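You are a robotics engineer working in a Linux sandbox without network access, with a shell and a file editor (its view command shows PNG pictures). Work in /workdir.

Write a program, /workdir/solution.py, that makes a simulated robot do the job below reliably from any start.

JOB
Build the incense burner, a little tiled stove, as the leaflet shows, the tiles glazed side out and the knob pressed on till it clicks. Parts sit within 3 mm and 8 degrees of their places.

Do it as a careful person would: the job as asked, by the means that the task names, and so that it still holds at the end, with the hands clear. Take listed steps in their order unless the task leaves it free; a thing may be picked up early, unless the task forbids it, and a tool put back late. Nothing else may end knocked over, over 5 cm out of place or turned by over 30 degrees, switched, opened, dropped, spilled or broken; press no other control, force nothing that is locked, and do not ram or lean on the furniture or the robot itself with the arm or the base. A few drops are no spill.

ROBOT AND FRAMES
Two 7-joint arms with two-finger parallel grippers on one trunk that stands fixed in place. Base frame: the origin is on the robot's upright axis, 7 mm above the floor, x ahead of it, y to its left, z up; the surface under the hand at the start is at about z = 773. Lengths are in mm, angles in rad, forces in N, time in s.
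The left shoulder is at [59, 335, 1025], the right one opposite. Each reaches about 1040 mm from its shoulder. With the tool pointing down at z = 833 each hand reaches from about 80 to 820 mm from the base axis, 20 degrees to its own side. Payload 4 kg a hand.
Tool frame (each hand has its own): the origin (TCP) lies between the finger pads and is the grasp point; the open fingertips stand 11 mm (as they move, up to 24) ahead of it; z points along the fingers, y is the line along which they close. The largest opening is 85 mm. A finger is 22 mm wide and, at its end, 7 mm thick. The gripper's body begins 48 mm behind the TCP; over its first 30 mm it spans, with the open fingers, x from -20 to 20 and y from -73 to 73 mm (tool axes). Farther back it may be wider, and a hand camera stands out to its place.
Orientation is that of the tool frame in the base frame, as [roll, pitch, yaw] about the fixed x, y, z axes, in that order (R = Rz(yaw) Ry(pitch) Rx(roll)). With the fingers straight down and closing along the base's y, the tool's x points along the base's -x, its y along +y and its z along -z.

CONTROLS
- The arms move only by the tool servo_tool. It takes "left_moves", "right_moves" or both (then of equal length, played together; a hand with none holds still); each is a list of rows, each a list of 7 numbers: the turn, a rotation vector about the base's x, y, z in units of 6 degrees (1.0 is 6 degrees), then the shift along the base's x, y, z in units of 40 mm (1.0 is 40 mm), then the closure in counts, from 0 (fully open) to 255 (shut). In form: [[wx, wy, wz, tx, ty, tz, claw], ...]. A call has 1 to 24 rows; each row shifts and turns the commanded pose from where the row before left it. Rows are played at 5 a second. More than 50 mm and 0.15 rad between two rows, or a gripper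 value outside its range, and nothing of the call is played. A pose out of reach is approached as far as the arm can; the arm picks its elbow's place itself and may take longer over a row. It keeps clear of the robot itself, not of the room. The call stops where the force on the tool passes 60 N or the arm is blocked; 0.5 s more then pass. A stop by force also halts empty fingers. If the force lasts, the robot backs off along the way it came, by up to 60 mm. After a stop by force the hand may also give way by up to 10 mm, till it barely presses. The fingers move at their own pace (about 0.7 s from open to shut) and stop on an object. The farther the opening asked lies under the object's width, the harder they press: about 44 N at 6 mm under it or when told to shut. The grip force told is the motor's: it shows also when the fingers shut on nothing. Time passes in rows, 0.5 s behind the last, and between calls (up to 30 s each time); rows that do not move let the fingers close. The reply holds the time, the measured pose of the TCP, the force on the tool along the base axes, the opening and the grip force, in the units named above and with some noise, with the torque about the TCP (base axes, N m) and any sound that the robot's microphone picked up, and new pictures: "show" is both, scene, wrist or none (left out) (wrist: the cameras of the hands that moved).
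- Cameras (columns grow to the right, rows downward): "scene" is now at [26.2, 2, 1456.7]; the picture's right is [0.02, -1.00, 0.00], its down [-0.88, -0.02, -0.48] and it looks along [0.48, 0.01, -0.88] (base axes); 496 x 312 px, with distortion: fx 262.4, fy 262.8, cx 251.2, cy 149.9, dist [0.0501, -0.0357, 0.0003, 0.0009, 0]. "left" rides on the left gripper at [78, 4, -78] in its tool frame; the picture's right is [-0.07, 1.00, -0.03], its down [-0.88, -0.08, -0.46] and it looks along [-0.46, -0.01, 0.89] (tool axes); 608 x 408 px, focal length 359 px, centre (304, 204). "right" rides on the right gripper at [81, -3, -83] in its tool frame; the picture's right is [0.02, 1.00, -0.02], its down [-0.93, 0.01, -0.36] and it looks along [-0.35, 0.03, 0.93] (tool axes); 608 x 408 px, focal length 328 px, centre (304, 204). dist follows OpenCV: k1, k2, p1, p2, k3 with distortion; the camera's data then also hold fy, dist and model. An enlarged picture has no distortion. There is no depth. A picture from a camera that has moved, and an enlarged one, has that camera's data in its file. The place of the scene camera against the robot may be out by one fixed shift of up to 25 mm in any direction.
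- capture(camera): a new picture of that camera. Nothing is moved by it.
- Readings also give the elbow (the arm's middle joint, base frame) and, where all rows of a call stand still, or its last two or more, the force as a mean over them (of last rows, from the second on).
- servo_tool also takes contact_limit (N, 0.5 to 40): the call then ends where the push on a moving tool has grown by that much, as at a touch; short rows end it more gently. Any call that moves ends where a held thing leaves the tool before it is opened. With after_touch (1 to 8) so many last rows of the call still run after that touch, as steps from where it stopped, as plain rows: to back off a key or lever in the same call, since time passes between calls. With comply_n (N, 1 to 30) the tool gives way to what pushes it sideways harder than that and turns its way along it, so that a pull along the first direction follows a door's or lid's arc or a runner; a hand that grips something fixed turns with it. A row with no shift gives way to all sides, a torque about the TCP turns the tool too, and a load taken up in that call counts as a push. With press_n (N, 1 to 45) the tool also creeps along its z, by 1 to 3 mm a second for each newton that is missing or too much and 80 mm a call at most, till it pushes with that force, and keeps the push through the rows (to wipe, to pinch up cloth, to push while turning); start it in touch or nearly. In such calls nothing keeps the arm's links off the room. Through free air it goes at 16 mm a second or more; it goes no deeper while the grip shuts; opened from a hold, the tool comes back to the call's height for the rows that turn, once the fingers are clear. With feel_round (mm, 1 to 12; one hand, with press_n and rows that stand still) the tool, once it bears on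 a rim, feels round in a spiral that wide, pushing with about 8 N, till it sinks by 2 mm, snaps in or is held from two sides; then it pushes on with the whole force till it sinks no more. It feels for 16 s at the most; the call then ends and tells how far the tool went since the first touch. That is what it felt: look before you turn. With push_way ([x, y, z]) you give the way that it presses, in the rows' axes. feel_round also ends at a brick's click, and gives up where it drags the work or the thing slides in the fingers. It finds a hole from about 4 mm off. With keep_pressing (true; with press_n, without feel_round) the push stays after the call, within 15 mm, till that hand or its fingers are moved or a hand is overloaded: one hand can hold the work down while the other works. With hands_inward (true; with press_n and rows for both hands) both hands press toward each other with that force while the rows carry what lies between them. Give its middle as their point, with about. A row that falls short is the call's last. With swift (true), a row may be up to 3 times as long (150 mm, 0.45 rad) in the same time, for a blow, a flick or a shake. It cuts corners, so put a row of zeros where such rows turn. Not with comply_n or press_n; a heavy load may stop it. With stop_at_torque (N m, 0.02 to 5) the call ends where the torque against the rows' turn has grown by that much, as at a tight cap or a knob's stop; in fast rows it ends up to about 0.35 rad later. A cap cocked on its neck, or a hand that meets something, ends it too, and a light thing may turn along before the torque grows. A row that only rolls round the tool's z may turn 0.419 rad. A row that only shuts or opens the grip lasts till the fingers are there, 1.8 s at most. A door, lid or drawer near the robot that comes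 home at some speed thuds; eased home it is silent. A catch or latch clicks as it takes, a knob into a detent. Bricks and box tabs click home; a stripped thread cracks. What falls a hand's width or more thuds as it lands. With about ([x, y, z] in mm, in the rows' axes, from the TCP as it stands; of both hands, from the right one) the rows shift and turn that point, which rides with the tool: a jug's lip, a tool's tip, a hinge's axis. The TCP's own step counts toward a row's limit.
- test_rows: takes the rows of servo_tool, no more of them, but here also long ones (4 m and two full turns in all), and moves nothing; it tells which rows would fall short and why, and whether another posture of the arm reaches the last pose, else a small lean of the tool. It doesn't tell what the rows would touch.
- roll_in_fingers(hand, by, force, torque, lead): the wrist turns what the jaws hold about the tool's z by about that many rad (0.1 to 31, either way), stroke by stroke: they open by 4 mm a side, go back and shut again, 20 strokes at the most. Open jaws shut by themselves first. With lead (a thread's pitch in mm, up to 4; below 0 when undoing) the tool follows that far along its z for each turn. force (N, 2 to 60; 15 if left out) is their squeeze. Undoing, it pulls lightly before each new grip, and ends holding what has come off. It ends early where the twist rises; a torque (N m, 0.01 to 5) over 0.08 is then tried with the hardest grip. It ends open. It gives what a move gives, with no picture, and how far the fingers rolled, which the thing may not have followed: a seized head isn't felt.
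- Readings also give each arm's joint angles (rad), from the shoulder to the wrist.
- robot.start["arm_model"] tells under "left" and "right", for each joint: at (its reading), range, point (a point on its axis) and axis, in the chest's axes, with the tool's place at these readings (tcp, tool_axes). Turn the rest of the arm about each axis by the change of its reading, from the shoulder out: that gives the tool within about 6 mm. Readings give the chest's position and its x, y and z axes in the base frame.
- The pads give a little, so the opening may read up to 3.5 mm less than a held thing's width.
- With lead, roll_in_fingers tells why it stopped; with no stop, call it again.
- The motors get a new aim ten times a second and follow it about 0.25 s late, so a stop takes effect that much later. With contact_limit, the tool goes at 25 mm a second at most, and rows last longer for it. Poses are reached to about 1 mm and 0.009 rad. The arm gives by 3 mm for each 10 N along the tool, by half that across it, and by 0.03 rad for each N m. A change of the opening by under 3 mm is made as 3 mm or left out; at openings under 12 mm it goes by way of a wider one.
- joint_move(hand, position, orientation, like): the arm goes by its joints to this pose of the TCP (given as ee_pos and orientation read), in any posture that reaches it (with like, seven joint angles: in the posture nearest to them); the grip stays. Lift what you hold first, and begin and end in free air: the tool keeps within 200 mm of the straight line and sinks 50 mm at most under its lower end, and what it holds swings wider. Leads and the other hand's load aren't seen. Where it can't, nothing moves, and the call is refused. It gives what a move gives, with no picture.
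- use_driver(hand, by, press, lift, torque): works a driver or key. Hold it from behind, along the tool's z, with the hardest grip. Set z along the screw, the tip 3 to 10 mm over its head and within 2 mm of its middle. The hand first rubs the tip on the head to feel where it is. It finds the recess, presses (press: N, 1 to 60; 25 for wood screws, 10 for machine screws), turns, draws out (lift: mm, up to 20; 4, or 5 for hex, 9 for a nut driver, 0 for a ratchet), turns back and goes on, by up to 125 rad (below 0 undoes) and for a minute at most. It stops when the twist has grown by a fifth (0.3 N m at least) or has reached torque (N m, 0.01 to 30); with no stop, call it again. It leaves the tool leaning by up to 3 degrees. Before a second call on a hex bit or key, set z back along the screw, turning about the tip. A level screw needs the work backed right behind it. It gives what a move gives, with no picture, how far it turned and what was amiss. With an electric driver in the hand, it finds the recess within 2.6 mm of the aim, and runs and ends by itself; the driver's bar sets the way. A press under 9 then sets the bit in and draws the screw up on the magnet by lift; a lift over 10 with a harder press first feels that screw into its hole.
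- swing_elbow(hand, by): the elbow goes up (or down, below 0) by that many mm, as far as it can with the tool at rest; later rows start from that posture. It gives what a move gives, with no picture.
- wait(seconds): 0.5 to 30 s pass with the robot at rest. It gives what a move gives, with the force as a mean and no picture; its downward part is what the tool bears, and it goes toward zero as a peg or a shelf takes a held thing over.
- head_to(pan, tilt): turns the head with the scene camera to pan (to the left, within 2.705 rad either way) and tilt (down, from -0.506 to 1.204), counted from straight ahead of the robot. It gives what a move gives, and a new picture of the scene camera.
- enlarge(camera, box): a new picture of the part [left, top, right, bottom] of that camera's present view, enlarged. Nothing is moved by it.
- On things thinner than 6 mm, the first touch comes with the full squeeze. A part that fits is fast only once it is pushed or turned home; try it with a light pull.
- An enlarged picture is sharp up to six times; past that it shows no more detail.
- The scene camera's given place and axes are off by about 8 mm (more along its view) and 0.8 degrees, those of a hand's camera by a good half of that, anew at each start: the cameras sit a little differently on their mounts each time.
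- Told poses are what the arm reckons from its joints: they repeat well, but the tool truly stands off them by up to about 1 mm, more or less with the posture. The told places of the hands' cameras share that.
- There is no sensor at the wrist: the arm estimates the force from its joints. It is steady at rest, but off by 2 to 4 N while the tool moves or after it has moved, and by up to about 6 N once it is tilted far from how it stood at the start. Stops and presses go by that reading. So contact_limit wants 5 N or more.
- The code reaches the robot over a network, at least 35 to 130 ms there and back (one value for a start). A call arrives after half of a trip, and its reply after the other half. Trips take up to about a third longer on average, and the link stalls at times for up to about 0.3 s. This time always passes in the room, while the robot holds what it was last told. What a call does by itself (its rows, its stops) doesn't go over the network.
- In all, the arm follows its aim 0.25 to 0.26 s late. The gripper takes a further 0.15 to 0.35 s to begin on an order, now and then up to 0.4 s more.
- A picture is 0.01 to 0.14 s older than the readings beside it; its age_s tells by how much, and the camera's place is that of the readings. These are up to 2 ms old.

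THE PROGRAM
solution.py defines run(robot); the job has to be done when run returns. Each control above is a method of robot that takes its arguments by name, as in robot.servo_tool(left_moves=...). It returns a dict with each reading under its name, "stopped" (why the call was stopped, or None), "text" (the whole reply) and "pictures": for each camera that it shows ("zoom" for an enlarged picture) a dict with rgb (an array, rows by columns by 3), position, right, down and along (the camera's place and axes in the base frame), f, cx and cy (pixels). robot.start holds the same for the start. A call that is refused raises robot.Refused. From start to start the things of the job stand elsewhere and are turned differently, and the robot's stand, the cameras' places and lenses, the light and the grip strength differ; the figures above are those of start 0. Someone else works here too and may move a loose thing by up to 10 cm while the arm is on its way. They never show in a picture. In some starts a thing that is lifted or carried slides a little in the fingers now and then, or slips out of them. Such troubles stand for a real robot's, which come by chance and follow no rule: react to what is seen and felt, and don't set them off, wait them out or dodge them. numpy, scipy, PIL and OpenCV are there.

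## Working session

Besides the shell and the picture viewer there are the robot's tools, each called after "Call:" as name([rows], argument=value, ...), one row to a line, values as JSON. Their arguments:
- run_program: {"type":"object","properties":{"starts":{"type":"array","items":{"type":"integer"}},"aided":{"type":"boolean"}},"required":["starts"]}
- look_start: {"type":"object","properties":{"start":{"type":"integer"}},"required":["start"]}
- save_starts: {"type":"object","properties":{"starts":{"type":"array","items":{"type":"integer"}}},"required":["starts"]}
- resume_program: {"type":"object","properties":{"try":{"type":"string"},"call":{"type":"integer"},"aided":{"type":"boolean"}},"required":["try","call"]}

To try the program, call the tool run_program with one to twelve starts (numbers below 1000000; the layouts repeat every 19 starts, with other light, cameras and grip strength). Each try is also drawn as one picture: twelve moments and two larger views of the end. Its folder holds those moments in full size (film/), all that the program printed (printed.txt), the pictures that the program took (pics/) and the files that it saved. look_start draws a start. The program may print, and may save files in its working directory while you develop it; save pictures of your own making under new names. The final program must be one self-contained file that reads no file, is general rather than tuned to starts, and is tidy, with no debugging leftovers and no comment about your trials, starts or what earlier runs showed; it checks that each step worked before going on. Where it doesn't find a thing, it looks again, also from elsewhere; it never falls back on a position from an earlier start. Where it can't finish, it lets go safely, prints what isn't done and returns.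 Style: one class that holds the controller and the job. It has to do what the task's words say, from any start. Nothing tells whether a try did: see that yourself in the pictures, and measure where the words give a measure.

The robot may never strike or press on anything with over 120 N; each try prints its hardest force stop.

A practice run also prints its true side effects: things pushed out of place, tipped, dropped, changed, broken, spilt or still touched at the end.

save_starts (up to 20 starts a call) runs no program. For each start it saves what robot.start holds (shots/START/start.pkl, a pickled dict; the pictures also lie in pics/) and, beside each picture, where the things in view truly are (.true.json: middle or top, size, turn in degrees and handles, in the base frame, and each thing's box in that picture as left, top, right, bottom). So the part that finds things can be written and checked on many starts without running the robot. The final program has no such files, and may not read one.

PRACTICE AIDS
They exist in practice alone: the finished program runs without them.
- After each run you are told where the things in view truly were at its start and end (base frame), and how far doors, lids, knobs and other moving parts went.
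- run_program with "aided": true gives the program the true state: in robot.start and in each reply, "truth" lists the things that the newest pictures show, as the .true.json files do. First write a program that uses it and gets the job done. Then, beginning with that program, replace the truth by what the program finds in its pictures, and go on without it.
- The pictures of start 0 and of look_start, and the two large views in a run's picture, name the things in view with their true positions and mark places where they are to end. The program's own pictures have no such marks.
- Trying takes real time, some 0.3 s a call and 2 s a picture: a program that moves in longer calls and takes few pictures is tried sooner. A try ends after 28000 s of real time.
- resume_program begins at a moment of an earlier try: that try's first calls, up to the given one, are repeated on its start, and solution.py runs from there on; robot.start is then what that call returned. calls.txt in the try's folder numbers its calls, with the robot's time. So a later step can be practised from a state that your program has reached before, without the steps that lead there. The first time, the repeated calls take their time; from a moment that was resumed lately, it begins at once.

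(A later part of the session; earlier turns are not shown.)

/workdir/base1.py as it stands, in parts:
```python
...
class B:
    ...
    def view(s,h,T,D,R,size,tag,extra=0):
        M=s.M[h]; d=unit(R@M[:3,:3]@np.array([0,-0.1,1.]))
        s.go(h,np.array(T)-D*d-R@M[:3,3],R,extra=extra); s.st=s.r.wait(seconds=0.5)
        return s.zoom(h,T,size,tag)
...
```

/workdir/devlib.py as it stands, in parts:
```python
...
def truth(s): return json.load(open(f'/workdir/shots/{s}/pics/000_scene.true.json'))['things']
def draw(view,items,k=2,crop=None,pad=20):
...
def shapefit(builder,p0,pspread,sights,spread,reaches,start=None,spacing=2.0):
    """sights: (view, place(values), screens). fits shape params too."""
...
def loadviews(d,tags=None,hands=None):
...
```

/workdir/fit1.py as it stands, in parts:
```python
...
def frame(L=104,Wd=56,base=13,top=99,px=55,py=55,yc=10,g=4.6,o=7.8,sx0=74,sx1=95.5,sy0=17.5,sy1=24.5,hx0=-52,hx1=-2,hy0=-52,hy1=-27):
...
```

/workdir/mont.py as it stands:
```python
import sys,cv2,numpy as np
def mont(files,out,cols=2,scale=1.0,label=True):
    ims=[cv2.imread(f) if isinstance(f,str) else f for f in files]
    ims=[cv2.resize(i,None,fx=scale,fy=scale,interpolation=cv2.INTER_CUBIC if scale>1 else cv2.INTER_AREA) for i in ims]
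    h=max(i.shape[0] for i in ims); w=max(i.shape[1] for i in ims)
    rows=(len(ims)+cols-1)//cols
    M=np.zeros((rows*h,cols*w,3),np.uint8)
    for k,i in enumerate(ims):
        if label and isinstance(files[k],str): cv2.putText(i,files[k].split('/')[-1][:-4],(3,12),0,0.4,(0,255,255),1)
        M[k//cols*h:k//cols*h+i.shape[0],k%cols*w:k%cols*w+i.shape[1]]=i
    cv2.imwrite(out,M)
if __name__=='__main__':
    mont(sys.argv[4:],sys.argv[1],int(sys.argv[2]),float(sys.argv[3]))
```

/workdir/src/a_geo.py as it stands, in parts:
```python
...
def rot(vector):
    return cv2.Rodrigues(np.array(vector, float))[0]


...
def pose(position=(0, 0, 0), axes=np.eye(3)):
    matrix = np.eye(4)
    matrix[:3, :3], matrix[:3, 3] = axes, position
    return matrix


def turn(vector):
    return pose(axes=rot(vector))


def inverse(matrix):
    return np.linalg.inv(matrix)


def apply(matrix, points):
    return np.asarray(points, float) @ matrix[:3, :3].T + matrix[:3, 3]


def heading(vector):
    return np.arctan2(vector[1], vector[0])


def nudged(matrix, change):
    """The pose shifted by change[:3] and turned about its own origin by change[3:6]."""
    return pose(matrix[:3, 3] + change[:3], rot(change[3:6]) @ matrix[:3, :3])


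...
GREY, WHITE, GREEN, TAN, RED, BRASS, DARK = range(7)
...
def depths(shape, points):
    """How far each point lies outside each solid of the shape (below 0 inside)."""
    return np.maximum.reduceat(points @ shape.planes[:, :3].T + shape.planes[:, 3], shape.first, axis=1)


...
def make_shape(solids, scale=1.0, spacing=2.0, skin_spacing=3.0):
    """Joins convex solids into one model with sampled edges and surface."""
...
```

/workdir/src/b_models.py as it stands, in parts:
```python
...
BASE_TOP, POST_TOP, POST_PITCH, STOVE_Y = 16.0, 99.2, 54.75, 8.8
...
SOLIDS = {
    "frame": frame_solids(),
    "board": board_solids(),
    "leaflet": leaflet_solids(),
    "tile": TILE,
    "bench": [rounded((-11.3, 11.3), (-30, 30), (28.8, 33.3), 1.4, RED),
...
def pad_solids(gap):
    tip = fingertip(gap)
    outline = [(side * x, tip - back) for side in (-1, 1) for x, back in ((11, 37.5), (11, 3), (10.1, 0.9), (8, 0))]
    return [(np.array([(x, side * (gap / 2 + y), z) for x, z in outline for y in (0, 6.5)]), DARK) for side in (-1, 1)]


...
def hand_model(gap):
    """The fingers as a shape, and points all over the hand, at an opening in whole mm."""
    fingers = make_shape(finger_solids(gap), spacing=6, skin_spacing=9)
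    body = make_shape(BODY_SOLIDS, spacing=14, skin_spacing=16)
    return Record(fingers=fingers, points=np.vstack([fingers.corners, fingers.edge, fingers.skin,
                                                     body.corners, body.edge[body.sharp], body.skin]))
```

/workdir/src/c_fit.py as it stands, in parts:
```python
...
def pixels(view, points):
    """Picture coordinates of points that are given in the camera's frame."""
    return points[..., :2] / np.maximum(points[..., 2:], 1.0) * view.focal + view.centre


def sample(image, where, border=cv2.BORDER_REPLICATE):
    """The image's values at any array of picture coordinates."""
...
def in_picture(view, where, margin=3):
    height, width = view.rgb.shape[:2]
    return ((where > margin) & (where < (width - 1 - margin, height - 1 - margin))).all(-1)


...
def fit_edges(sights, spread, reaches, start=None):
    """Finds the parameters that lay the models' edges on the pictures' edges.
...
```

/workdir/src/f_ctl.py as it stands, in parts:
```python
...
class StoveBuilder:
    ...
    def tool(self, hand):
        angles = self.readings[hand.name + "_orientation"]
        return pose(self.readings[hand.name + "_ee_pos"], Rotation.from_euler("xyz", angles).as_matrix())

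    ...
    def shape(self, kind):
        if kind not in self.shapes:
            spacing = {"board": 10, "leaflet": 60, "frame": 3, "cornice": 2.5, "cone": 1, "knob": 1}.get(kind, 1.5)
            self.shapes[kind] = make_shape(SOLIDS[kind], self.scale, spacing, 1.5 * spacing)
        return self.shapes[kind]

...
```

View /workdir/tmp/a.png

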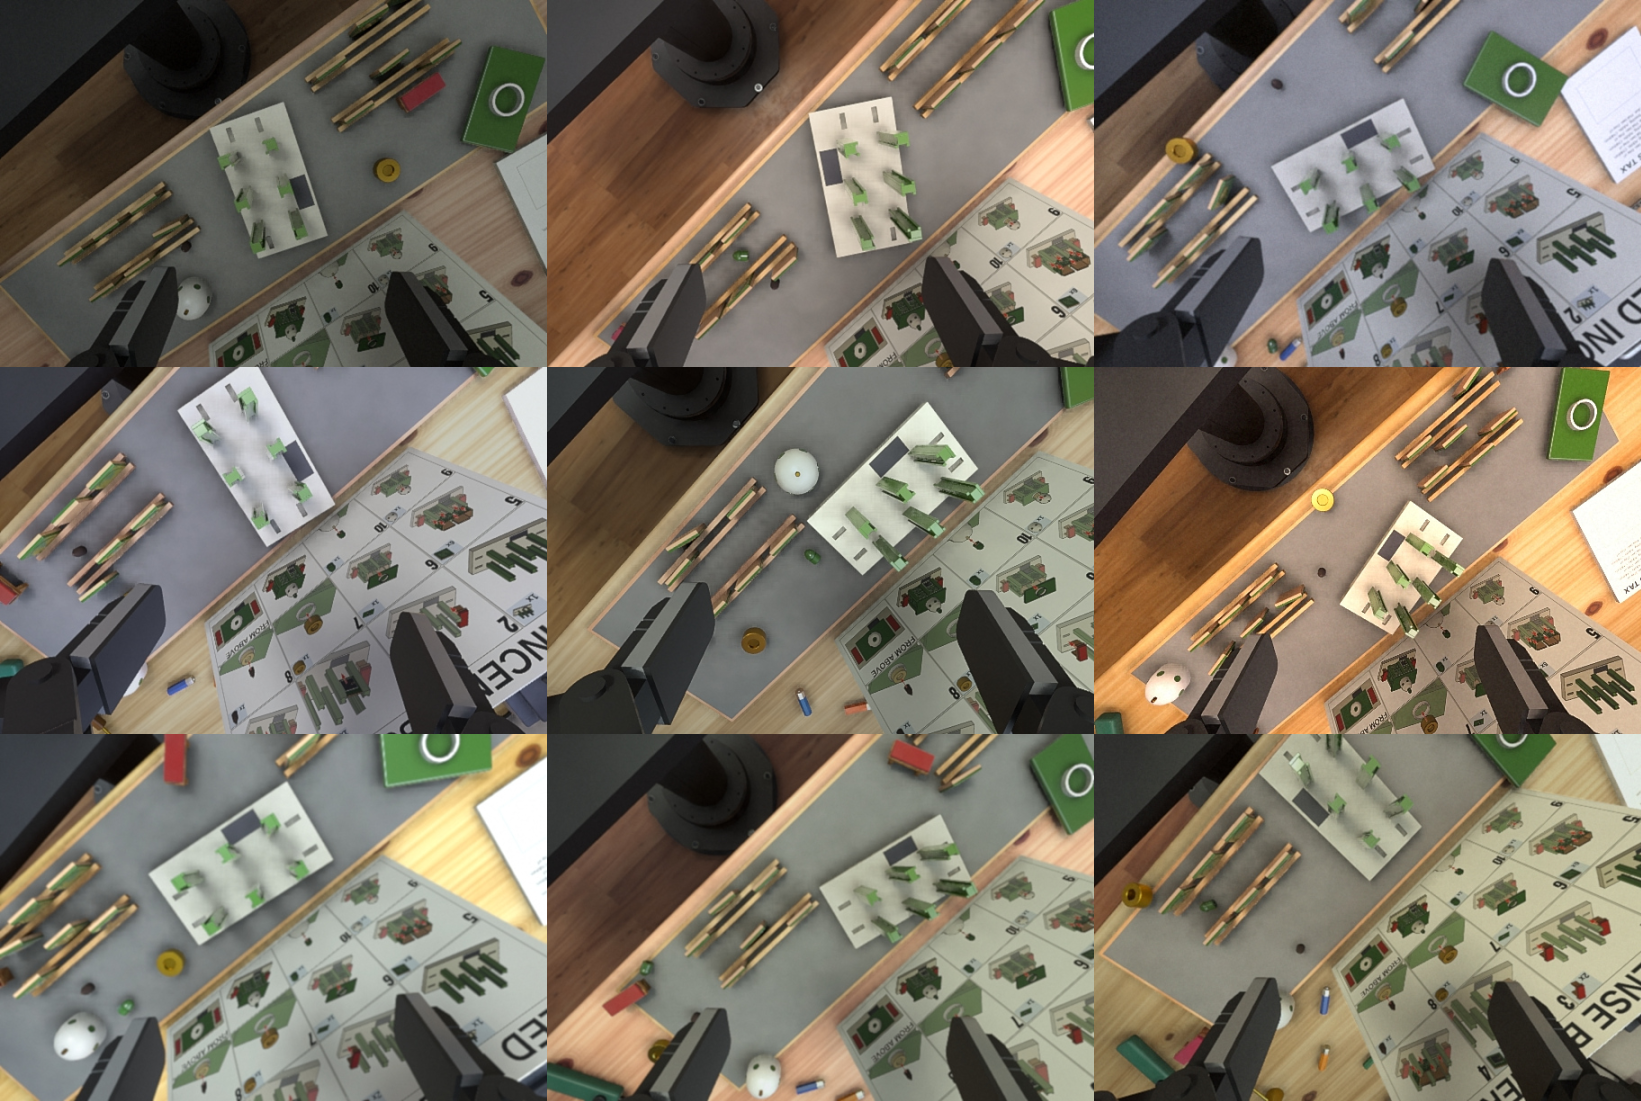

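View /workdir/tmp/b.png

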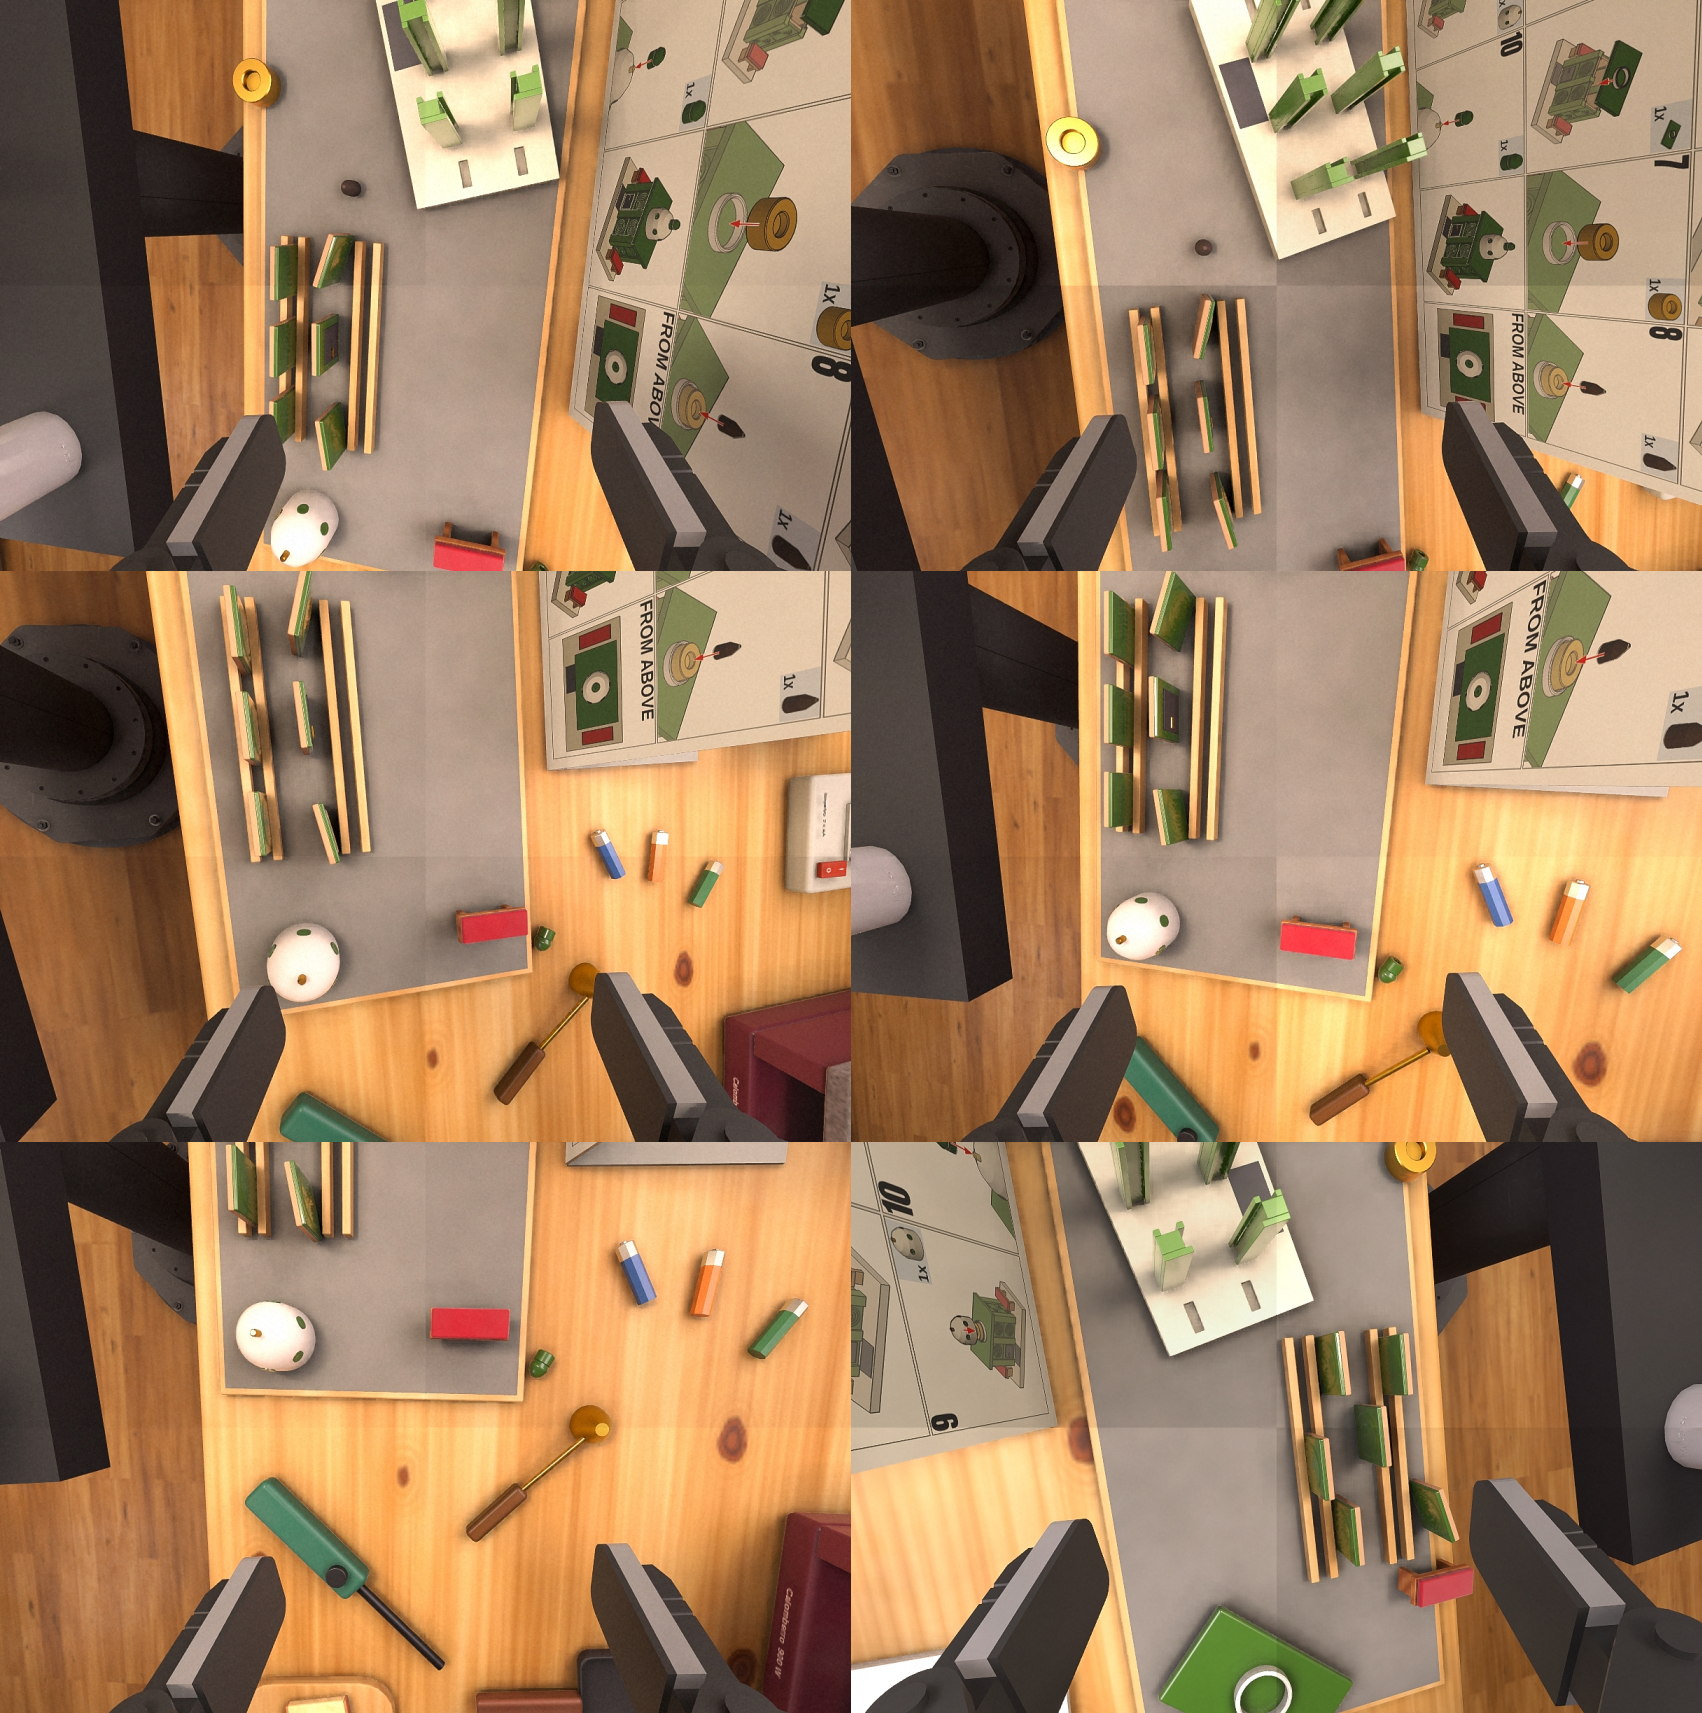

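```bash
cd /workdir && cat > src/d_find.py <<'EOF'


# ---------------------------------------------------------------- finding things in pictures

def camera_from_base(view):
    return inverse(view.tool @ view.hand.mount)


def locate(view, points):
    """Picture coordinates of points that are given in the base frame."""
    return pixels(view, apply(camera_from_base(view), points))


def lattice(xs, ys, z=0.0):
    return np.stack(np.broadcast_arrays(np.asarray(xs)[:, None], np.asarray(ys), z), axis=-1).astype(float)


def finger_screen(view):
    return hand_model(round(view.gap)).fingers, inverse(view.hand.mount), 1.0


def match_frame(view, shape, near, reach):
    """Finds the frame roughly, by its bright base and dark hearth. Returns the pose and the likeness."""
    cell = 3.0
    cells = lattice(cell * np.arange(-40, 41), cell * np.arange(-24, 25), BASE_TOP - 0.9)
    inside = depths(shape, cells.reshape(-1, 3)) < 0
    pattern = inside.any(1) - 1.0 * inside[:, shape.colours != WHITE].any(1) - inside[:, shape.colours == DARK].any(1)
    pattern = pattern.reshape(cells.shape[:2]).astype(np.float32)
    count = int(reach / cell)
    field = lattice(cell * np.arange(-40 - count, 41 + count), cell * np.arange(-24 - count, 25 + count), BASE_TOP)
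    blue = cv2.GaussianBlur(view.tone[..., 2], (0, 0), 1.0)
    best = None, -1.0
    for yaw in np.radians(np.arange(0, 360, 3)):
        place = pose(near, rot(Z * yaw))
        likeness = cv2.matchTemplate(sample(blue, locate(view, apply(place, field))), pattern, cv2.TM_CCOEFF_NORMED)
        if likeness.max() > best[1]:
            offset = np.subtract(np.unravel_index(likeness.argmax(), likeness.shape), count)
            best = place @ pose(np.r_[cell * offset, 0]), likeness.max()
    return best
EOF
cat > t1.py <<'EOF'
from devlib import *
exec(open('src/d_find.py').read())
from scipy.optimize import least_squares
import time
sh=make_shape(SOLIDS['frame'],1,3,4.5)
CAL={}
for s in range(9):
    t0=time.time()
    V,H=loadviews(f'runs/009_start{s}',['first','cal']); t=truth(s)[0]; hands=[H['left'],H['right']]
    F,q=match_frame(V[0],sh,np.array([460,60,785]),220)
    V=V[1:]; R=[match_frame(v,sh,F[:3,3],40) for v in V]
    print(s,F[:3,3],np.degrees(heading(F[:3,0])).round(),q.round(2),t['centre'],t['yaw'],t['foot_top_z'],t['size'],[(int(np.degrees(heading(r[0][:3,0]))),round(float(r[1]),2)) for r in R])
    spread=np.array([20,20,20,.1,.03]+[5,5,5,.01,.01,.01]*2)
    def placer(v):
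        o=5+6*(v.hand is hands[1])
        return lambda x: inverse(v.tool@nudged(v.hand.told_mount,x[o:o+6]))@nudged(F,np.r_[x[:3],0,0,x[3]])@pose(axes=np.eye(3)*(1+x[4]))
    marks=np.array([(-40,0,16),(40,0,16)])
    def res(u): return np.r_[u,np.ravel([pixels(v,apply(placer(v)(u*spread),marks))-locate(v,apply(r[0],marks)) for v,r in zip(V,R)])/2]
    x=least_squares(res,np.zeros(17),loss='soft_l1').x*spread
    r=fit_edges([(v,sh,placer(v),[finger_screen(v)[:2]+(8,)]) for v in V],spread,[5,4,3,3,2,2,1.5,1,.7,.7],x)
    print('   ',x,'\n   ',r.values,'\n   ',r.deviation,r.shares,time.time()-t0)
    x=r.values
    CAL[s]=dict(F=nudged(F,np.r_[x[:3],0,0,x[3]]),scale=1+x[4],left=nudged(hands[0].told_mount,x[5:11]),right=nudged(hands[1].told_mount,x[11:]))
    print('   ',CAL[s]['F'][:3,3],np.degrees(heading(CAL[s]['F'][:3,0])),208*(1+x[4]))
pickle.dump(CAL,open('tmp/cal.pkl','wb'))
EOF
python3 t1.py
```

```text
0 [494.485  24.268 785.   ] 159.0 0.65 [490.0, 16.0, 831.0] 161.0 [781.0, 880.0] [208.0, 112.0, 99.0] [(159, 0.43), (159, 0.49), (63, 0.35), (159, 0.51), (159, 0.53), (162, 0.26), (162, 0.55), (141, 0.29), (159, 0.53), (162, 0.51)]
    [-4.874 -7.852 -8.518  0.006  0.02  -1.173 -0.218  2.289  0.    -0.     0.005 -0.994 -6.904 -0.335  0.003  0.002 -0.003] 
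    [ -4.151  -7.842   1.785   0.028  -0.118 -14.83    0.541  33.519  -0.      0.004   0.004  -6.273  -3.362  26.834   0.012  -0.003  -0.007] 
    [0.018 0.017 0.376 0.001 0.007 0.68  0.117 1.778 0.    0.001 0.001 0.487 0.153 1.909 0.001 0.001 0.001] [0.786 0.728 0.662 0.767 0.668 0.683 0.752 0.77  0.796 0.655] 1.9226393699645996
    [490.334  16.426 786.785] 160.58446841472752 183.50725696865612
1 [533.363  73.069 785.   ] -30.0 0.59 [532.0, 72.0, 843.0] -29.0 [793.0, 893.0] [210.0, 113.0, 100.0] [(-30, 0.36), (-30, 0.53), (-18, 0.28), (-30, 0.49), (-30, 0.48), (-30, 0.32), (-30, 0.48), (-30, 0.27), (-30, 0.43), (-30, 0.44)]
    [-1.451 -0.149  6.195  0.001 -0.017 -0.596  3.666 -0.781 -0.004 -0.001 -0.     0.841 -0.303 -0.821  0.     0.002 -0.003] 
    [-1.664 -0.22   9.131  0.013 -0.011 -0.284  2.416 -0.078 -0.008 -0.002 -0.003  3.083 -0.087 -1.216 -0.    -0.006  0.002] 
    [0.019 0.021 0.547 0.001 0.011 0.92  0.143 2.771 0.    0.001 0.001 0.838 0.202 2.831 0.    0.    0.001] [0.796 0.775 0.878 0.75  0.744 0.757 0.712 0.805 0.771 0.786] 1.8614764213562012
    [531.7    72.849 794.131] -29.22826774128403 205.7858597387102
2 [468.435  27.537 785.   ] -102.0 0.58 [473.0, 27.0, 829.0] -102.0 [779.0, 879.0] [209.0, 113.0, 100.0] [(-102, 0.35), (-102, 0.38), (-102, 0.3), (78, 0.41), (-102, 0.38), (-102, 0.3), (-102, 0.37), (141, 0.25), (-102, 0.36), (78, 0.4)]
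    [  5.486  -1.263 -10.644  -0.004   0.008   1.309  -0.98   -0.026   0.     -0.001  -0.003  -2.729   0.548   1.011  -0.003  -0.002   0.003] 
    [ 4.917 -0.17  -8.587  0.004  0.052  0.235  1.436 -4.566  0.002  0.001  0.001 -0.402  2.923 -9.304  0.001 -0.002  0.004] 
    [0.019 0.018 0.503 0.001 0.01  0.627 0.137 2.47  0.    0.    0.001 0.73  0.234 2.482 0.    0.001 0.001] [0.808 0.716 0.704 0.724 0.678 0.835 0.826 0.815 0.759 0.721] 1.8460779190063477
    [473.352  27.367 776.413] -101.74296354334224 218.88959266995678
3 [390.903  91.395 785.   ] 174.0 0.72 [400.0, 83.0, 839.0] 175.0 [790.0, 889.0] [207.0, 111.0, 99.0] [(174, 0.38), (174, 0.62), (174, 0.42), (174, 0.62), (174, 0.61), (174, 0.32), (174, 0.61), (174, 0.29), (174, 0.61), (174, 0.54)]
    [ 8.94  -7.471 -0.542  0.004  0.006 -1.807  5.572  1.715 -0.004 -0.002 -0.004 -6.509  0.795 -3.16  -0.    -0.007 -0.002] 
    [  8.798  -7.748   2.664   0.012   0.037  -0.459   7.225  -1.822   0.004   0.001  -0.01   -7.094   3.468 -11.945   0.006   0.001   0.001] 
    [0.019 0.02  0.576 0.001 0.012 0.963 0.141 2.789 0.    0.    0.001 0.919 0.297 2.88  0.    0.    0.001] [0.823 0.76  0.755 0.772 0.859 0.854 0.745 0.746 0.816 0.866] 1.8270552158355713
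    [399.701  83.647 787.664] 174.67012410294686 215.6806928163186
4 [503.852 140.405 785.   ] -87.0 0.64 [507.0, 146.0, 840.0] -87.0 [792.0, 889.0] [202.0, 109.0, 96.0] [(-87, 0.43), (-87, 0.67), (-87, 0.37), (-87, 0.63), (-87, 0.59), (-87, 0.29), (-90, 0.47), (96, 0.31), (-90, 0.47), (-90, 0.48)]
    [ 4.032  8.836 -2.597 -0.031 -0.008  6.079 -0.931  4.866 -0.     0.007  0.001  3.564  4.504 -0.706 -0.006  0.002  0.003] 
    [ 3.218  5.654  6.762 -0.005 -0.011 16.73  -8.19  11.926 -0.014 -0.047 -0.026 -0.047  2.734 -5.932 -0.008  0.003 -0.003] 
    [0.02  0.019 0.502 0.001 0.011 1.233 0.322 2.463 0.001 0.001 0.001 1.078 0.225 2.638 0.    0.    0.001] [0.842 0.772 0.866 0.809 0.844 0.275 0.172 0.234 0.245 0.176] 1.8642170429229736
    [507.07  146.06  791.762] -87.30862464107841 205.70916177063006
5 [558.425  33.065 785.   ] -81.0 0.49 [563.0, 46.0, 831.0] -80.0 [784.0, 879.0] [199.0, 107.0, 95.0] [(-81, 0.35), (-81, 0.53), (-81, 0.33), (-81, 0.44), (-81, 0.47), (-81, 0.37), (-81, 0.55), (-81, 0.34), (-81, 0.55), (-81, 0.5)]
    [ 6.215 13.249 -1.827 -0.004  0.004 -5.262 -1.363  0.757  0.001 -0.003  0.003  3.357  7.675 -0.168 -0.008  0.003  0.   ] 
    [ 5.065 12.891 -2.918  0.027 -0.027 -7.811 -0.125  2.418  0.006  0.006  0.002  3.363  5.709 -0.948 -0.01   0.002 -0.007] 
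    [0.018 0.018 0.532 0.001 0.011 0.853 0.133 2.651 0.    0.    0.001 0.932 0.281 2.709 0.001 0.001 0.001] [0.78  0.775 0.812 0.795 0.539 0.843 0.84  0.802 0.781 0.827] 1.8301796913146973
    [563.491  45.956 782.082] -79.47550890997726 202.486071914746
6 [419.173  41.075 785.   ] -102.0 0.68 [416.0, 38.0, 830.0] -102.0 [780.0, 881.0] [212.0, 114.0, 101.0] [(-102, 0.41), (-102, 0.53), (-102, 0.31), (-102, 0.52), (-102, 0.5), (-102, 0.34), (-102, 0.49), (-102, 0.26), (-102, 0.51), (-102, 0.49)]
    [-2.434 -3.585 -4.305  0.003  0.01   1.475  2.683  0.484 -0.002  0.001 -0.003  0.713 -0.944  1.334  0.001  0.002 -0.003] 
    [-3.15  -3.242 -4.41  -0.003  0.004  5.704  4.656 -2.701  0.004 -0.007  0.001  3.012  0.349  2.024  0.009 -0.005 -0.001] 
    [0.018 0.021 0.481 0.001 0.01  0.742 0.185 2.401 0.    0.    0.001 0.678 0.157 2.369 0.    0.001 0.001] [0.79  0.722 0.695 0.668 0.574 0.765 0.81  0.827 0.81  0.637] 1.8211050033569336
    [416.024  37.833 780.59 ] -102.16264119284104 208.78263034902898
7 [403. 132. 785.] 90.0 0.49 [532.0, 140.0, 833.0] -101.0 [785.0, 880.0] [200.0, 108.0, 96.0] [(81, 0.49), (-36, 0.4), (90, 0.47), (93, 0.46), (90, 0.46), (39, 0.46), (-84, 0.51), (-81, 0.44), (93, 0.46), (-27, 0.44)]
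    [ -9.251  -1.614 -30.009  -0.146  -0.392  -9.18   -1.529  -1.944  -0.002  -0.008  -0.057   1.635  -4.401  -0.402  -0.001   0.      0.006] 
    [-14.37   -1.609 -37.092  -0.153  -0.342   2.869   1.091  -9.551   0.004  -0.026  -0.024   6.867  -2.904 -10.583  -0.007  -0.005   0.017] 
    [1.799 0.489 1.154 0.004 0.008 1.565 1.301 3.257 0.004 0.003 0.004 1.697 1.34  3.318 0.004 0.004 0.004] [0.    0.02  0.041 0.027 0.029 0.    0.024 0.051 0.029 0.029] 1.8270986080169678
    [388.63  130.391 747.908] 81.24842657038066 136.90951698105454
8 [349.008 114.265 785.   ] 3.0 0.61 [351.0, 112.0, 842.0] 4.0 [795.0, 890.0] [200.0, 107.0, 95.0] [(69, 0.31), (3, 0.58), (51, 0.3), (6, 0.47), (3, 0.48), (3, 0.29), (3, 0.51), (6, 0.28), (3, 0.47), (6, 0.54)]
    [ 2.106 -2.373  0.087  0.034  0.003  4.565  1.091 -2.644  0.     0.001 -0.003 -1.875  2.483  4.844 -0.002 -0.002  0.007] 
    [ 2.914 -1.809  7.327  0.022 -0.011  2.772  1.032 -5.624  0.001  0.006  0.004 -0.907 -0.703  2.688 -0.005 -0.001 -0.005] 
    [0.024 0.017 0.566 0.001 0.011 1.062 0.152 2.828 0.    0.001 0.001 1.003 0.154 2.735 0.    0.001 0.001] [0.779 0.677 0.727 0.796 0.797 0.873 0.714 0.786 0.803 0.778] 1.8365623950958252
    [351.922 112.457 792.327] 4.263957756272454 205.78453370479642
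```

```bash
cd /workdir && python3 - <<'EOF'
s=open('src/d_find.py').read()
i=s.index('def match_frame')
s=s[:i]+'''def match_frame(view, near, reach, yaws):
    """Finds the frame roughly by its bright base, dark hearth and green posts. Returns pose and likeness."""
    pairs = [((x, side * 49), (x, side * 66)) for x in (-88, -64, 20, 42, 64, 88) for side in (-1, 1)]
    pairs += [((end * 94, y), (end * 115, y)) for y in (-42, -25, 9, 45) for end in (-1, 1)]
    pairs += [((-x, y), (x, -40)) for x in (-40, -27, -14) for y in (-40, 48)]
    pairs = np.dstack([pairs, np.full((len(pairs), 2), BASE_TOP)])
    posts = lattice(POST_PITCH * np.array([-1, 0, 1]), STOVE_Y + POST_PITCH * np.array([-0.5, 0.5]), POST_TOP - 4)
    red, green, blue = cv2.split(2 * np.log(cv2.GaussianBlur(view.tone, (0, 0), 1.5)))
    greenness = green - np.maximum(red, blue)
    greenness -= np.percentile(greenness, 75)
    steps = np.arange(-reach, reach + 1, 5.0)
    spots = (near + lattice(steps, steps)).reshape(-1, 1, 1, 3)
    best = None, -1.0
    for yaw in yaws:
        where = locate(view, spots + apply(turn(Z * yaw), pairs))
        step = np.clip(sample(blue, where) @ (1, -1) / 0.35, -1, 1) * in_picture(view, where).all(-1)
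        tops = np.clip(sample(greenness, locate(view, spots + apply(turn(Z * yaw), posts))) / 0.15, 0, 1)
        likeness = 0.7 * step.mean((1, 2)) + 0.3 * tops.mean((1, 2)) if step.ndim == 3 else 0.7 * step.mean(1) + 0.3 * tops.mean((1, 2))
        if likeness.max() > best[1]:
            best = pose(spots[likeness.argmax()].ravel(), rot(Z * yaw)), likeness.max()
    return best
'''.replace("0.7 * step.mean((1, 2)) + 0.3 * tops.mean((1, 2)) if step.ndim == 3 else ","")
open('src/d_find.py','w').write(s)
s=open('t1.py').read()
s=s.replace("['first','cal'])","['first','cal','survey'])")
s=s.replace("F,q=match_frame(V[0],sh,np.array([460,60,785]),220)","F,q=match_frame(V[0],np.array([460,60,785]),180,np.radians(np.arange(0,360,5)))")
s=s.replace("V=V[1:]; R=[match_frame(v,sh,F[:3,3],40) for v in V]","V=V[:8]+V[11:18]; R=[match_frame(v,F[:3,3],35,heading(F[:3,0])+np.radians([-4,-2,0,2,4])) for v in V]")
open('t1.py','w').write(s)
EOF
python3 t1.py
```

```text
0 [495.  20. 785.] 160.0 0.93 [490.0, 16.0, 831.0] 161.0 [781.0, 880.0] [208.0, 112.0, 99.0] [(160, 0.93), (160, 0.76), (158, 0.86), (164, 0.84), (158, 0.86), (160, 0.9), (156, 0.53), (158, 0.76), (162, 0.73), (160, 0.91), (158, 0.91), (164, 0.88), (162, 0.69), (164, 0.55), (160, 0.76)]
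    [ -3.127  -2.667 -10.08   -0.      0.009  -0.192   3.012   8.592   0.009  -0.015   0.013  -1.377  -5.648   4.388   0.002   0.     -0.011] 
    [-4.372 -3.821 -3.692  0.01  -0.002 -4.35   0.585  6.138  0.002  0.004  0.004  0.847 -4.723 -3.423  0.013 -0.003 -0.007] 
    [0.02  0.019 0.039 0.    0.    0.1   0.086 0.07  0.    0.    0.    0.085 0.071 0.073 0.    0.    0.   ] [0.723 0.822 0.73  0.81  0.771 0.732 0.833 0.865 0.627 0.675 0.677 0.773 0.236 0.917 0.933] 3.634429693222046
    [490.628  16.179 781.308] 160.5880817821475 207.68706930161346
1 [530.  70. 785.] -30.0 0.93 [532.0, 72.0, 843.0] -29.0 [793.0, 893.0] [210.0, 113.0, 100.0] [(-32, 0.94), (-32, 0.78), (-28, 0.97), (-30, 0.8), (-28, 0.82), (-30, 0.94), (-30, 0.58), (-30, 0.77), (-34, 0.86), (-30, 0.94), (-30, 0.87), (-32, 0.88), (-28, 0.78), (-26, 0.7), (-28, 0.75)]
    [ 2.768  2.552  6.085  0.019 -0.03  -0.935  2.461  2.22  -0.003  0.005  0.009  2.91   2.006  7.186  0.015 -0.01  -0.038] 
    [ 1.665  2.866  8.03   0.014  0.009  1.487  2.726 -4.845 -0.007 -0.003 -0.004  4.768 -0.095 -6.149  0.001 -0.007  0.002] 
    [0.017 0.017 0.037 0.    0.    0.094 0.089 0.072 0.    0.    0.    0.082 0.073 0.072 0.    0.    0.   ] [0.613 0.798 0.777 0.865 0.747 0.741 0.847 0.874 0.762 0.716 0.804 0.772 0.785 0.814 0.88 ] 3.521852970123291
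    [531.665  72.866 793.03 ] -29.207456585599395 209.94398878038047
2 [470.  30. 785.] -105.0 0.96 [473.0, 27.0, 829.0] -102.0 [779.0, 879.0] [209.0, 113.0, 100.0] [(-100, 0.96), (-100, 0.84), (-102, 0.83), (-100, 0.75), (-100, 0.92), (-100, 0.95), (-100, 0.55), (-100, 0.75), (-100, 0.91), (-100, 0.7), (-102, 0.76), (-100, 0.81), (-100, 0.92), (-102, 0.48), (-105, 0.7)]
    [  3.375  -1.213 -11.801   0.041   0.037   0.838  -1.007  -0.96   -0.003  -0.002   0.006   3.382   2.267  -2.025   0.     -0.015   0.   ] 
    [ 3.306 -2.641 -6.485  0.058  0.012 -2.08   1.468  5.231  0.002  0.001 -0.001 -3.084  2.137  0.418  0.002 -0.002  0.002] 
    [0.017 0.017 0.04  0.    0.    0.091 0.082 0.077 0.    0.    0.    0.082 0.076 0.083 0.    0.    0.   ] [0.724 0.805 0.718 0.694 0.728 0.678 0.767 0.755 0.838 0.829 0.815 0.751 0.718 0.899 0.804] 3.577684164047241
    [473.306  27.359 778.515] -101.64821565875783 210.49891761159088
3 [395.  85. 785.] 175.0 0.94 [400.0, 83.0, 839.0] 175.0 [790.0, 889.0] [207.0, 111.0, 99.0] [(175, 0.94), (177, 0.73), (175, 0.93), (179, 0.94), (175, 0.91), (175, 0.81), (175, 0.52), (175, 0.75), (175, 0.76), (171, 0.99), (173, 0.96), (177, 0.89), (175, 0.82), (177, 0.61), (173, 0.78)]
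    [  2.38    0.992   2.753   0.001  -0.009  -2.064   7.313  11.831  -0.004  -0.014  -0.002 -11.037   1.582  -6.455  -0.001   0.006   0.002] 
    [  4.668  -1.375   4.376  -0.005  -0.002  -3.523   7.604   7.863   0.007  -0.     -0.011 -10.01    2.563  -2.135   0.006  -0.      0.002] 
    [0.016 0.014 0.041 0.    0.    0.087 0.084 0.073 0.    0.    0.    0.079 0.07  0.071 0.    0.    0.   ] [0.727 0.82  0.755 0.73  0.77  0.86  0.87  0.829 0.828 0.73  0.679 0.815 0.864 0.821 0.832] 3.5753941535949707
    [399.668  83.625 789.376] 174.68842682076402 207.62088770325784
4 [505. 140. 785.] -85.0 1.0 [507.0, 146.0, 840.0] -87.0 [792.0, 889.0] [202.0, 109.0, 96.0] [(-89, 1.0), (-87, 0.88), (-87, 0.92), (-89, 0.81), (-87, 0.97), (-89, 0.92), (-87, 0.54), (-85, 0.69), (-89, 0.89), (-89, 0.89), (-83, 0.82), (-89, 0.82), (-87, 0.84), (-89, 0.46), (-89, 0.66)]
    [ 2.417  6.42   4.535 -0.05  -0.029  3.427 -1.823 15.544  0.007 -0.035  0.002  1.43   5.966 -0.137  0.004  0.    -0.009] 
    [ 2.17   6.114  7.319 -0.037 -0.024 -6.575 -1.293 16.533  0.007 -0.002 -0.008 -1.264  2.432 -2.71  -0.008  0.003 -0.006] 
    [0.016 0.015 0.038 0.    0.    0.101 0.09  0.079 0.    0.    0.    0.077 0.072 0.081 0.    0.    0.   ] [0.781 0.832 0.785 0.877 0.804 0.844 0.808 0.94  0.79  0.544 0.665 0.696 0.651 0.726 0.757] 3.5396323204040527
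    [507.17  146.114 792.319] -87.12421166425246 202.98188658804327
5 [555.  40. 785.] -80.0 0.93 [563.0, 46.0, 831.0] -80.0 [784.0, 879.0] [199.0, 107.0, 95.0] [(-78, 0.94), (-80, 0.87), (-80, 0.91), (-82, 0.73), (-80, 0.9), (-80, 0.94), (-80, 0.77), (-78, 0.82), (-82, 0.93), (-80, 0.97), (-76, 0.8), (-80, 0.96), (-80, 0.98), (-80, 0.5), (-82, 0.71)]
    [ 6.216  4.993 -1.471  0.019 -0.011 -4.763 -0.203  9.744 -0.001 -0.009 -0.     2.38   4.141  4.221  0.002  0.004 -0.022] 
    [ 8.439  5.874 -2.076  0.008 -0.041 -8.669 -0.381  5.914  0.005  0.005  0.003  2.244  5.821  2.317 -0.008  0.002 -0.006] 
    [0.017 0.017 0.037 0.    0.    0.09  0.086 0.073 0.    0.    0.    0.084 0.075 0.078 0.    0.    0.   ] [0.807 0.734 0.784 0.813 0.793 0.624 0.721 0.867 0.809 0.836 0.817 0.772 0.82  0.8   0.89 ] 3.6274523735046387
    [563.439  45.874 782.924] -79.54414626419319 199.53468236519052
6 [420.  35. 785.] -100.0 0.97 [416.0, 38.0, 830.0] -102.0 [780.0, 881.0] [212.0, 114.0, 101.0] [(-100, 0.97), (-102, 0.94), (-102, 0.83), (-102, 0.82), (-102, 0.98), (-102, 0.94), (-104, 0.54), (-98, 0.69), (-100, 0.82), (-102, 0.74), (-102, 0.73), (-102, 0.98), (-102, 1.0), (-102, 0.61), (-100, 0.7)]
    [ -4.87    0.964 -11.47   -0.023   0.051   1.518   3.202 -10.225  -0.008   0.014   0.001  -0.385  -0.831   0.232   0.003   0.001  -0.002] 
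    [-4.048  2.88  -5.205 -0.037  0.019  7.079  4.582 -6.342  0.003 -0.009 -0.     4.175 -0.239 -1.887  0.008 -0.005 -0.002] 
    [0.018 0.019 0.037 0.    0.    0.098 0.089 0.078 0.    0.    0.    0.092 0.083 0.083 0.    0.    0.   ] [0.602 0.784 0.722 0.688 0.66  0.466 0.716 0.807 0.813 0.811 0.816 0.81  0.688 0.833 0.88 ] 3.6012964248657227
    [415.952  37.88  779.795] -102.13011295014398 211.9709674041127
7 [535. 140. 785.] -100.0 0.82 [532.0, 140.0, 833.0] -101.0 [785.0, 880.0] [200.0, 108.0, 96.0] [(-102, 0.83), (-100, 0.91), (-102, 0.84), (-102, 0.78), (-100, 0.87), (-100, 0.99), (-96, 0.56), (-98, 0.74), (-100, 0.72), (-100, 0.73), (-100, 0.58), (-100, 0.76), (-100, 0.88), (-100, 0.43), (-100, 0.65)]
    [-2.829  2.172 -4.44  -0.003  0.028  3.152  3.321 -6.484  0.003  0.007  0.003  4.611 -2.973 -1.756 -0.008  0.001  0.023] 
    [ -2.882   0.27   -0.662  -0.011  -0.031   5.817   2.188 -11.743   0.001   0.007   0.003   3.943  -1.035  -0.554   0.008  -0.003  -0.006] 
    [0.017 0.016 0.038 0.    0.    0.1   0.086 0.079 0.    0.    0.    0.086 0.083 0.085 0.    0.    0.   ] [0.669 0.812 0.707 0.688 0.775 0.68  0.799 0.789 0.8   0.806 0.877 0.804 0.758 0.779 0.892] 3.713554859161377
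    [532.118 140.27  784.338] -100.63036158442675 201.46700739749903
8 [355. 110. 785.] 5.0 0.82 [351.0, 112.0, 842.0] 4.0 [795.0, 890.0] [200.0, 107.0, 95.0] [(0, 0.82), (0, 0.72), (5, 0.96), (5, 0.87), (7, 0.83), (0, 0.78), (5, 0.62), (3, 0.87), (3, 0.68), (3, 0.89), (5, 0.83), (3, 0.82), (5, 0.88), (7, 0.5), (5, 0.76)]
    [-0.599  0.47   5.405  0.001 -0.039  1.545 -1.074  8.119 -0.004 -0.003  0.003  0.1   -0.167  6.414 -0.003 -0.014 -0.021] 
    [-3.112  2.498  8.843 -0.011 -0.037 -0.026  0.735  0.533  0.001  0.007  0.001 -3.277 -0.795  9.191 -0.005 -0.001 -0.006] 
    [0.018 0.015 0.044 0.    0.    0.107 0.102 0.074 0.    0.    0.    0.089 0.078 0.078 0.    0.    0.   ] [0.616 0.767 0.676 0.725 0.808 0.796 0.774 0.761 0.878 0.721 0.749 0.806 0.787 0.678 0.602] 3.65500807762146
    [351.888 112.498 793.843] 4.376916268124226 200.2166593714267
```

```bash
cd /workdir && cat > t2.py <<'EOF'
from devlib import *
exec(open('src/d_find.py').read())
CAL=pickle.load(open('tmp/cal.pkl','rb'))
ims=[];S=[]
for s in range(9):
    V,H=loadviews(f'runs/009_start{s}',['cal','survey'])
    for h in H:
        H[h].mount=CAL[s][h]; W=[v for v in V if v.hand is H[h]]
        sh=make_shape(pad_solids(W[-1].gap),1,1,5)
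        r=fit_edges([(v,sh,lambda x:inverse(H[h].mount)@pose(x),[]) for v in W],[3,3,3],[2,2,1,1,.5,.5])
        print(s,h,[v.gap for v in W[:4]],r.values,r.share)
        S.append((W[5:8],inverse(H[h].mount)@pose(r.values)))
        if s in(1,3): ims.append(draw(W[-1],[(sh,inverse(H[h].mount)@pose(r.values),[])],1)[480:])
mont(ims,'tmp/a.png',1)
def pads(g=42.6,t=6.5,w=11,tip=11,L=37.5,a=3,b=.9,c=3,d=.9):
    outline = [(side * x, tip - back) for side in (-1, 1) for x, back in ((w, L), (w, a), (w-b, d), (w-c, 0))]
    return [(np.array([(x, side * (g + y), z) for x, z in outline for y in (0, t)]), DARK) for side in (-1, 1)]
import inspect
p0={k:v.default for k,v in inspect.signature(pads).parameters.items()}
shapefit(pads,p0,{'w':.3},[(v,(lambda x,T=T:T),[]) for W,T in S for v in W],[1e-3],[1,1,.5,.5,.3],spacing=1)
EOF
python3 t2.py
```

```text
0 right [85.2, 85.2, 85.2, 85.2] [-0.198  0.258  1.042] 0.8232246061341952
0 left [85.2, 85.2, 85.2, 85.2] [ 0.66  -0.635  0.53 ] 0.8714220091951416
1 right [85.2, 85.2, 85.2, 85.2] [0.843 0.836 0.757] 0.8448537669462316
1 left [85.2, 85.2, 85.2, 85.2] [ 0.11   0.534 -0.166] 0.8441560552361306
2 right [85.2, 85.2, 85.2, 85.2] [ 0.575  0.276 -0.363] 0.8044925286903144
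2 left [85.2, 85.2, 85.2, 85.2] [ 0.487 -0.178 -0.751] 0.8181533566798679
3 right [85.2, 85.2, 85.2, 85.2] [ 0.639 -0.04   0.484] 0.8307372511478892
3 left [85.2, 85.2, 85.2, 85.2] [-0.097  0.844  0.232] 0.8772259510346573
4 right [85.1, 85.1, 85.1, 85.1] [ 0.232  0.037 -0.945] 0.8373340564769703
4 left [85.1, 85.1, 85.1, 85.1] [ 0.855 -0.145 -1.091] 0.7885388336500195
5 right [85.1, 85.1, 85.1, 85.1] [ 0.831  0.658 -0.488] 0.8436083616323806
5 left [85.1, 85.1, 85.1, 85.1] [ 0.326 -0.201  0.027] 0.8583232664958739
6 right [85.1, 85.1, 85.1, 85.1] [0.757 0.436 0.269] 0.8023893701748586
6 left [85.1, 85.1, 85.1, 85.1] [ 0.9   -0.115  0.338] 0.8613205424115702
7 right [85.1, 85.1, 85.1, 85.1] [ 0.828 -0.038 -0.438] 0.7932631995607529
7 left [85.1, 85.1, 85.1, 85.1] [ 0.698 -0.137 -0.566] 0.8190083325003076
8 right [85.1, 85.1, 85.1, 85.1] [ 0.524 -0.17   1.284] 0.8478592473810369
8 left [85.1, 85.1, 85.1, 85.1] [ 0.32  -0.008 -0.031] 0.8357940982978699
med resid mm 0.035 g=42.54 t=6.61 w=10.92 tip=10.82 L=37.35 a=3.42 b=1.51 c=3.74(±0.1) d=1.27(±0.1)
```

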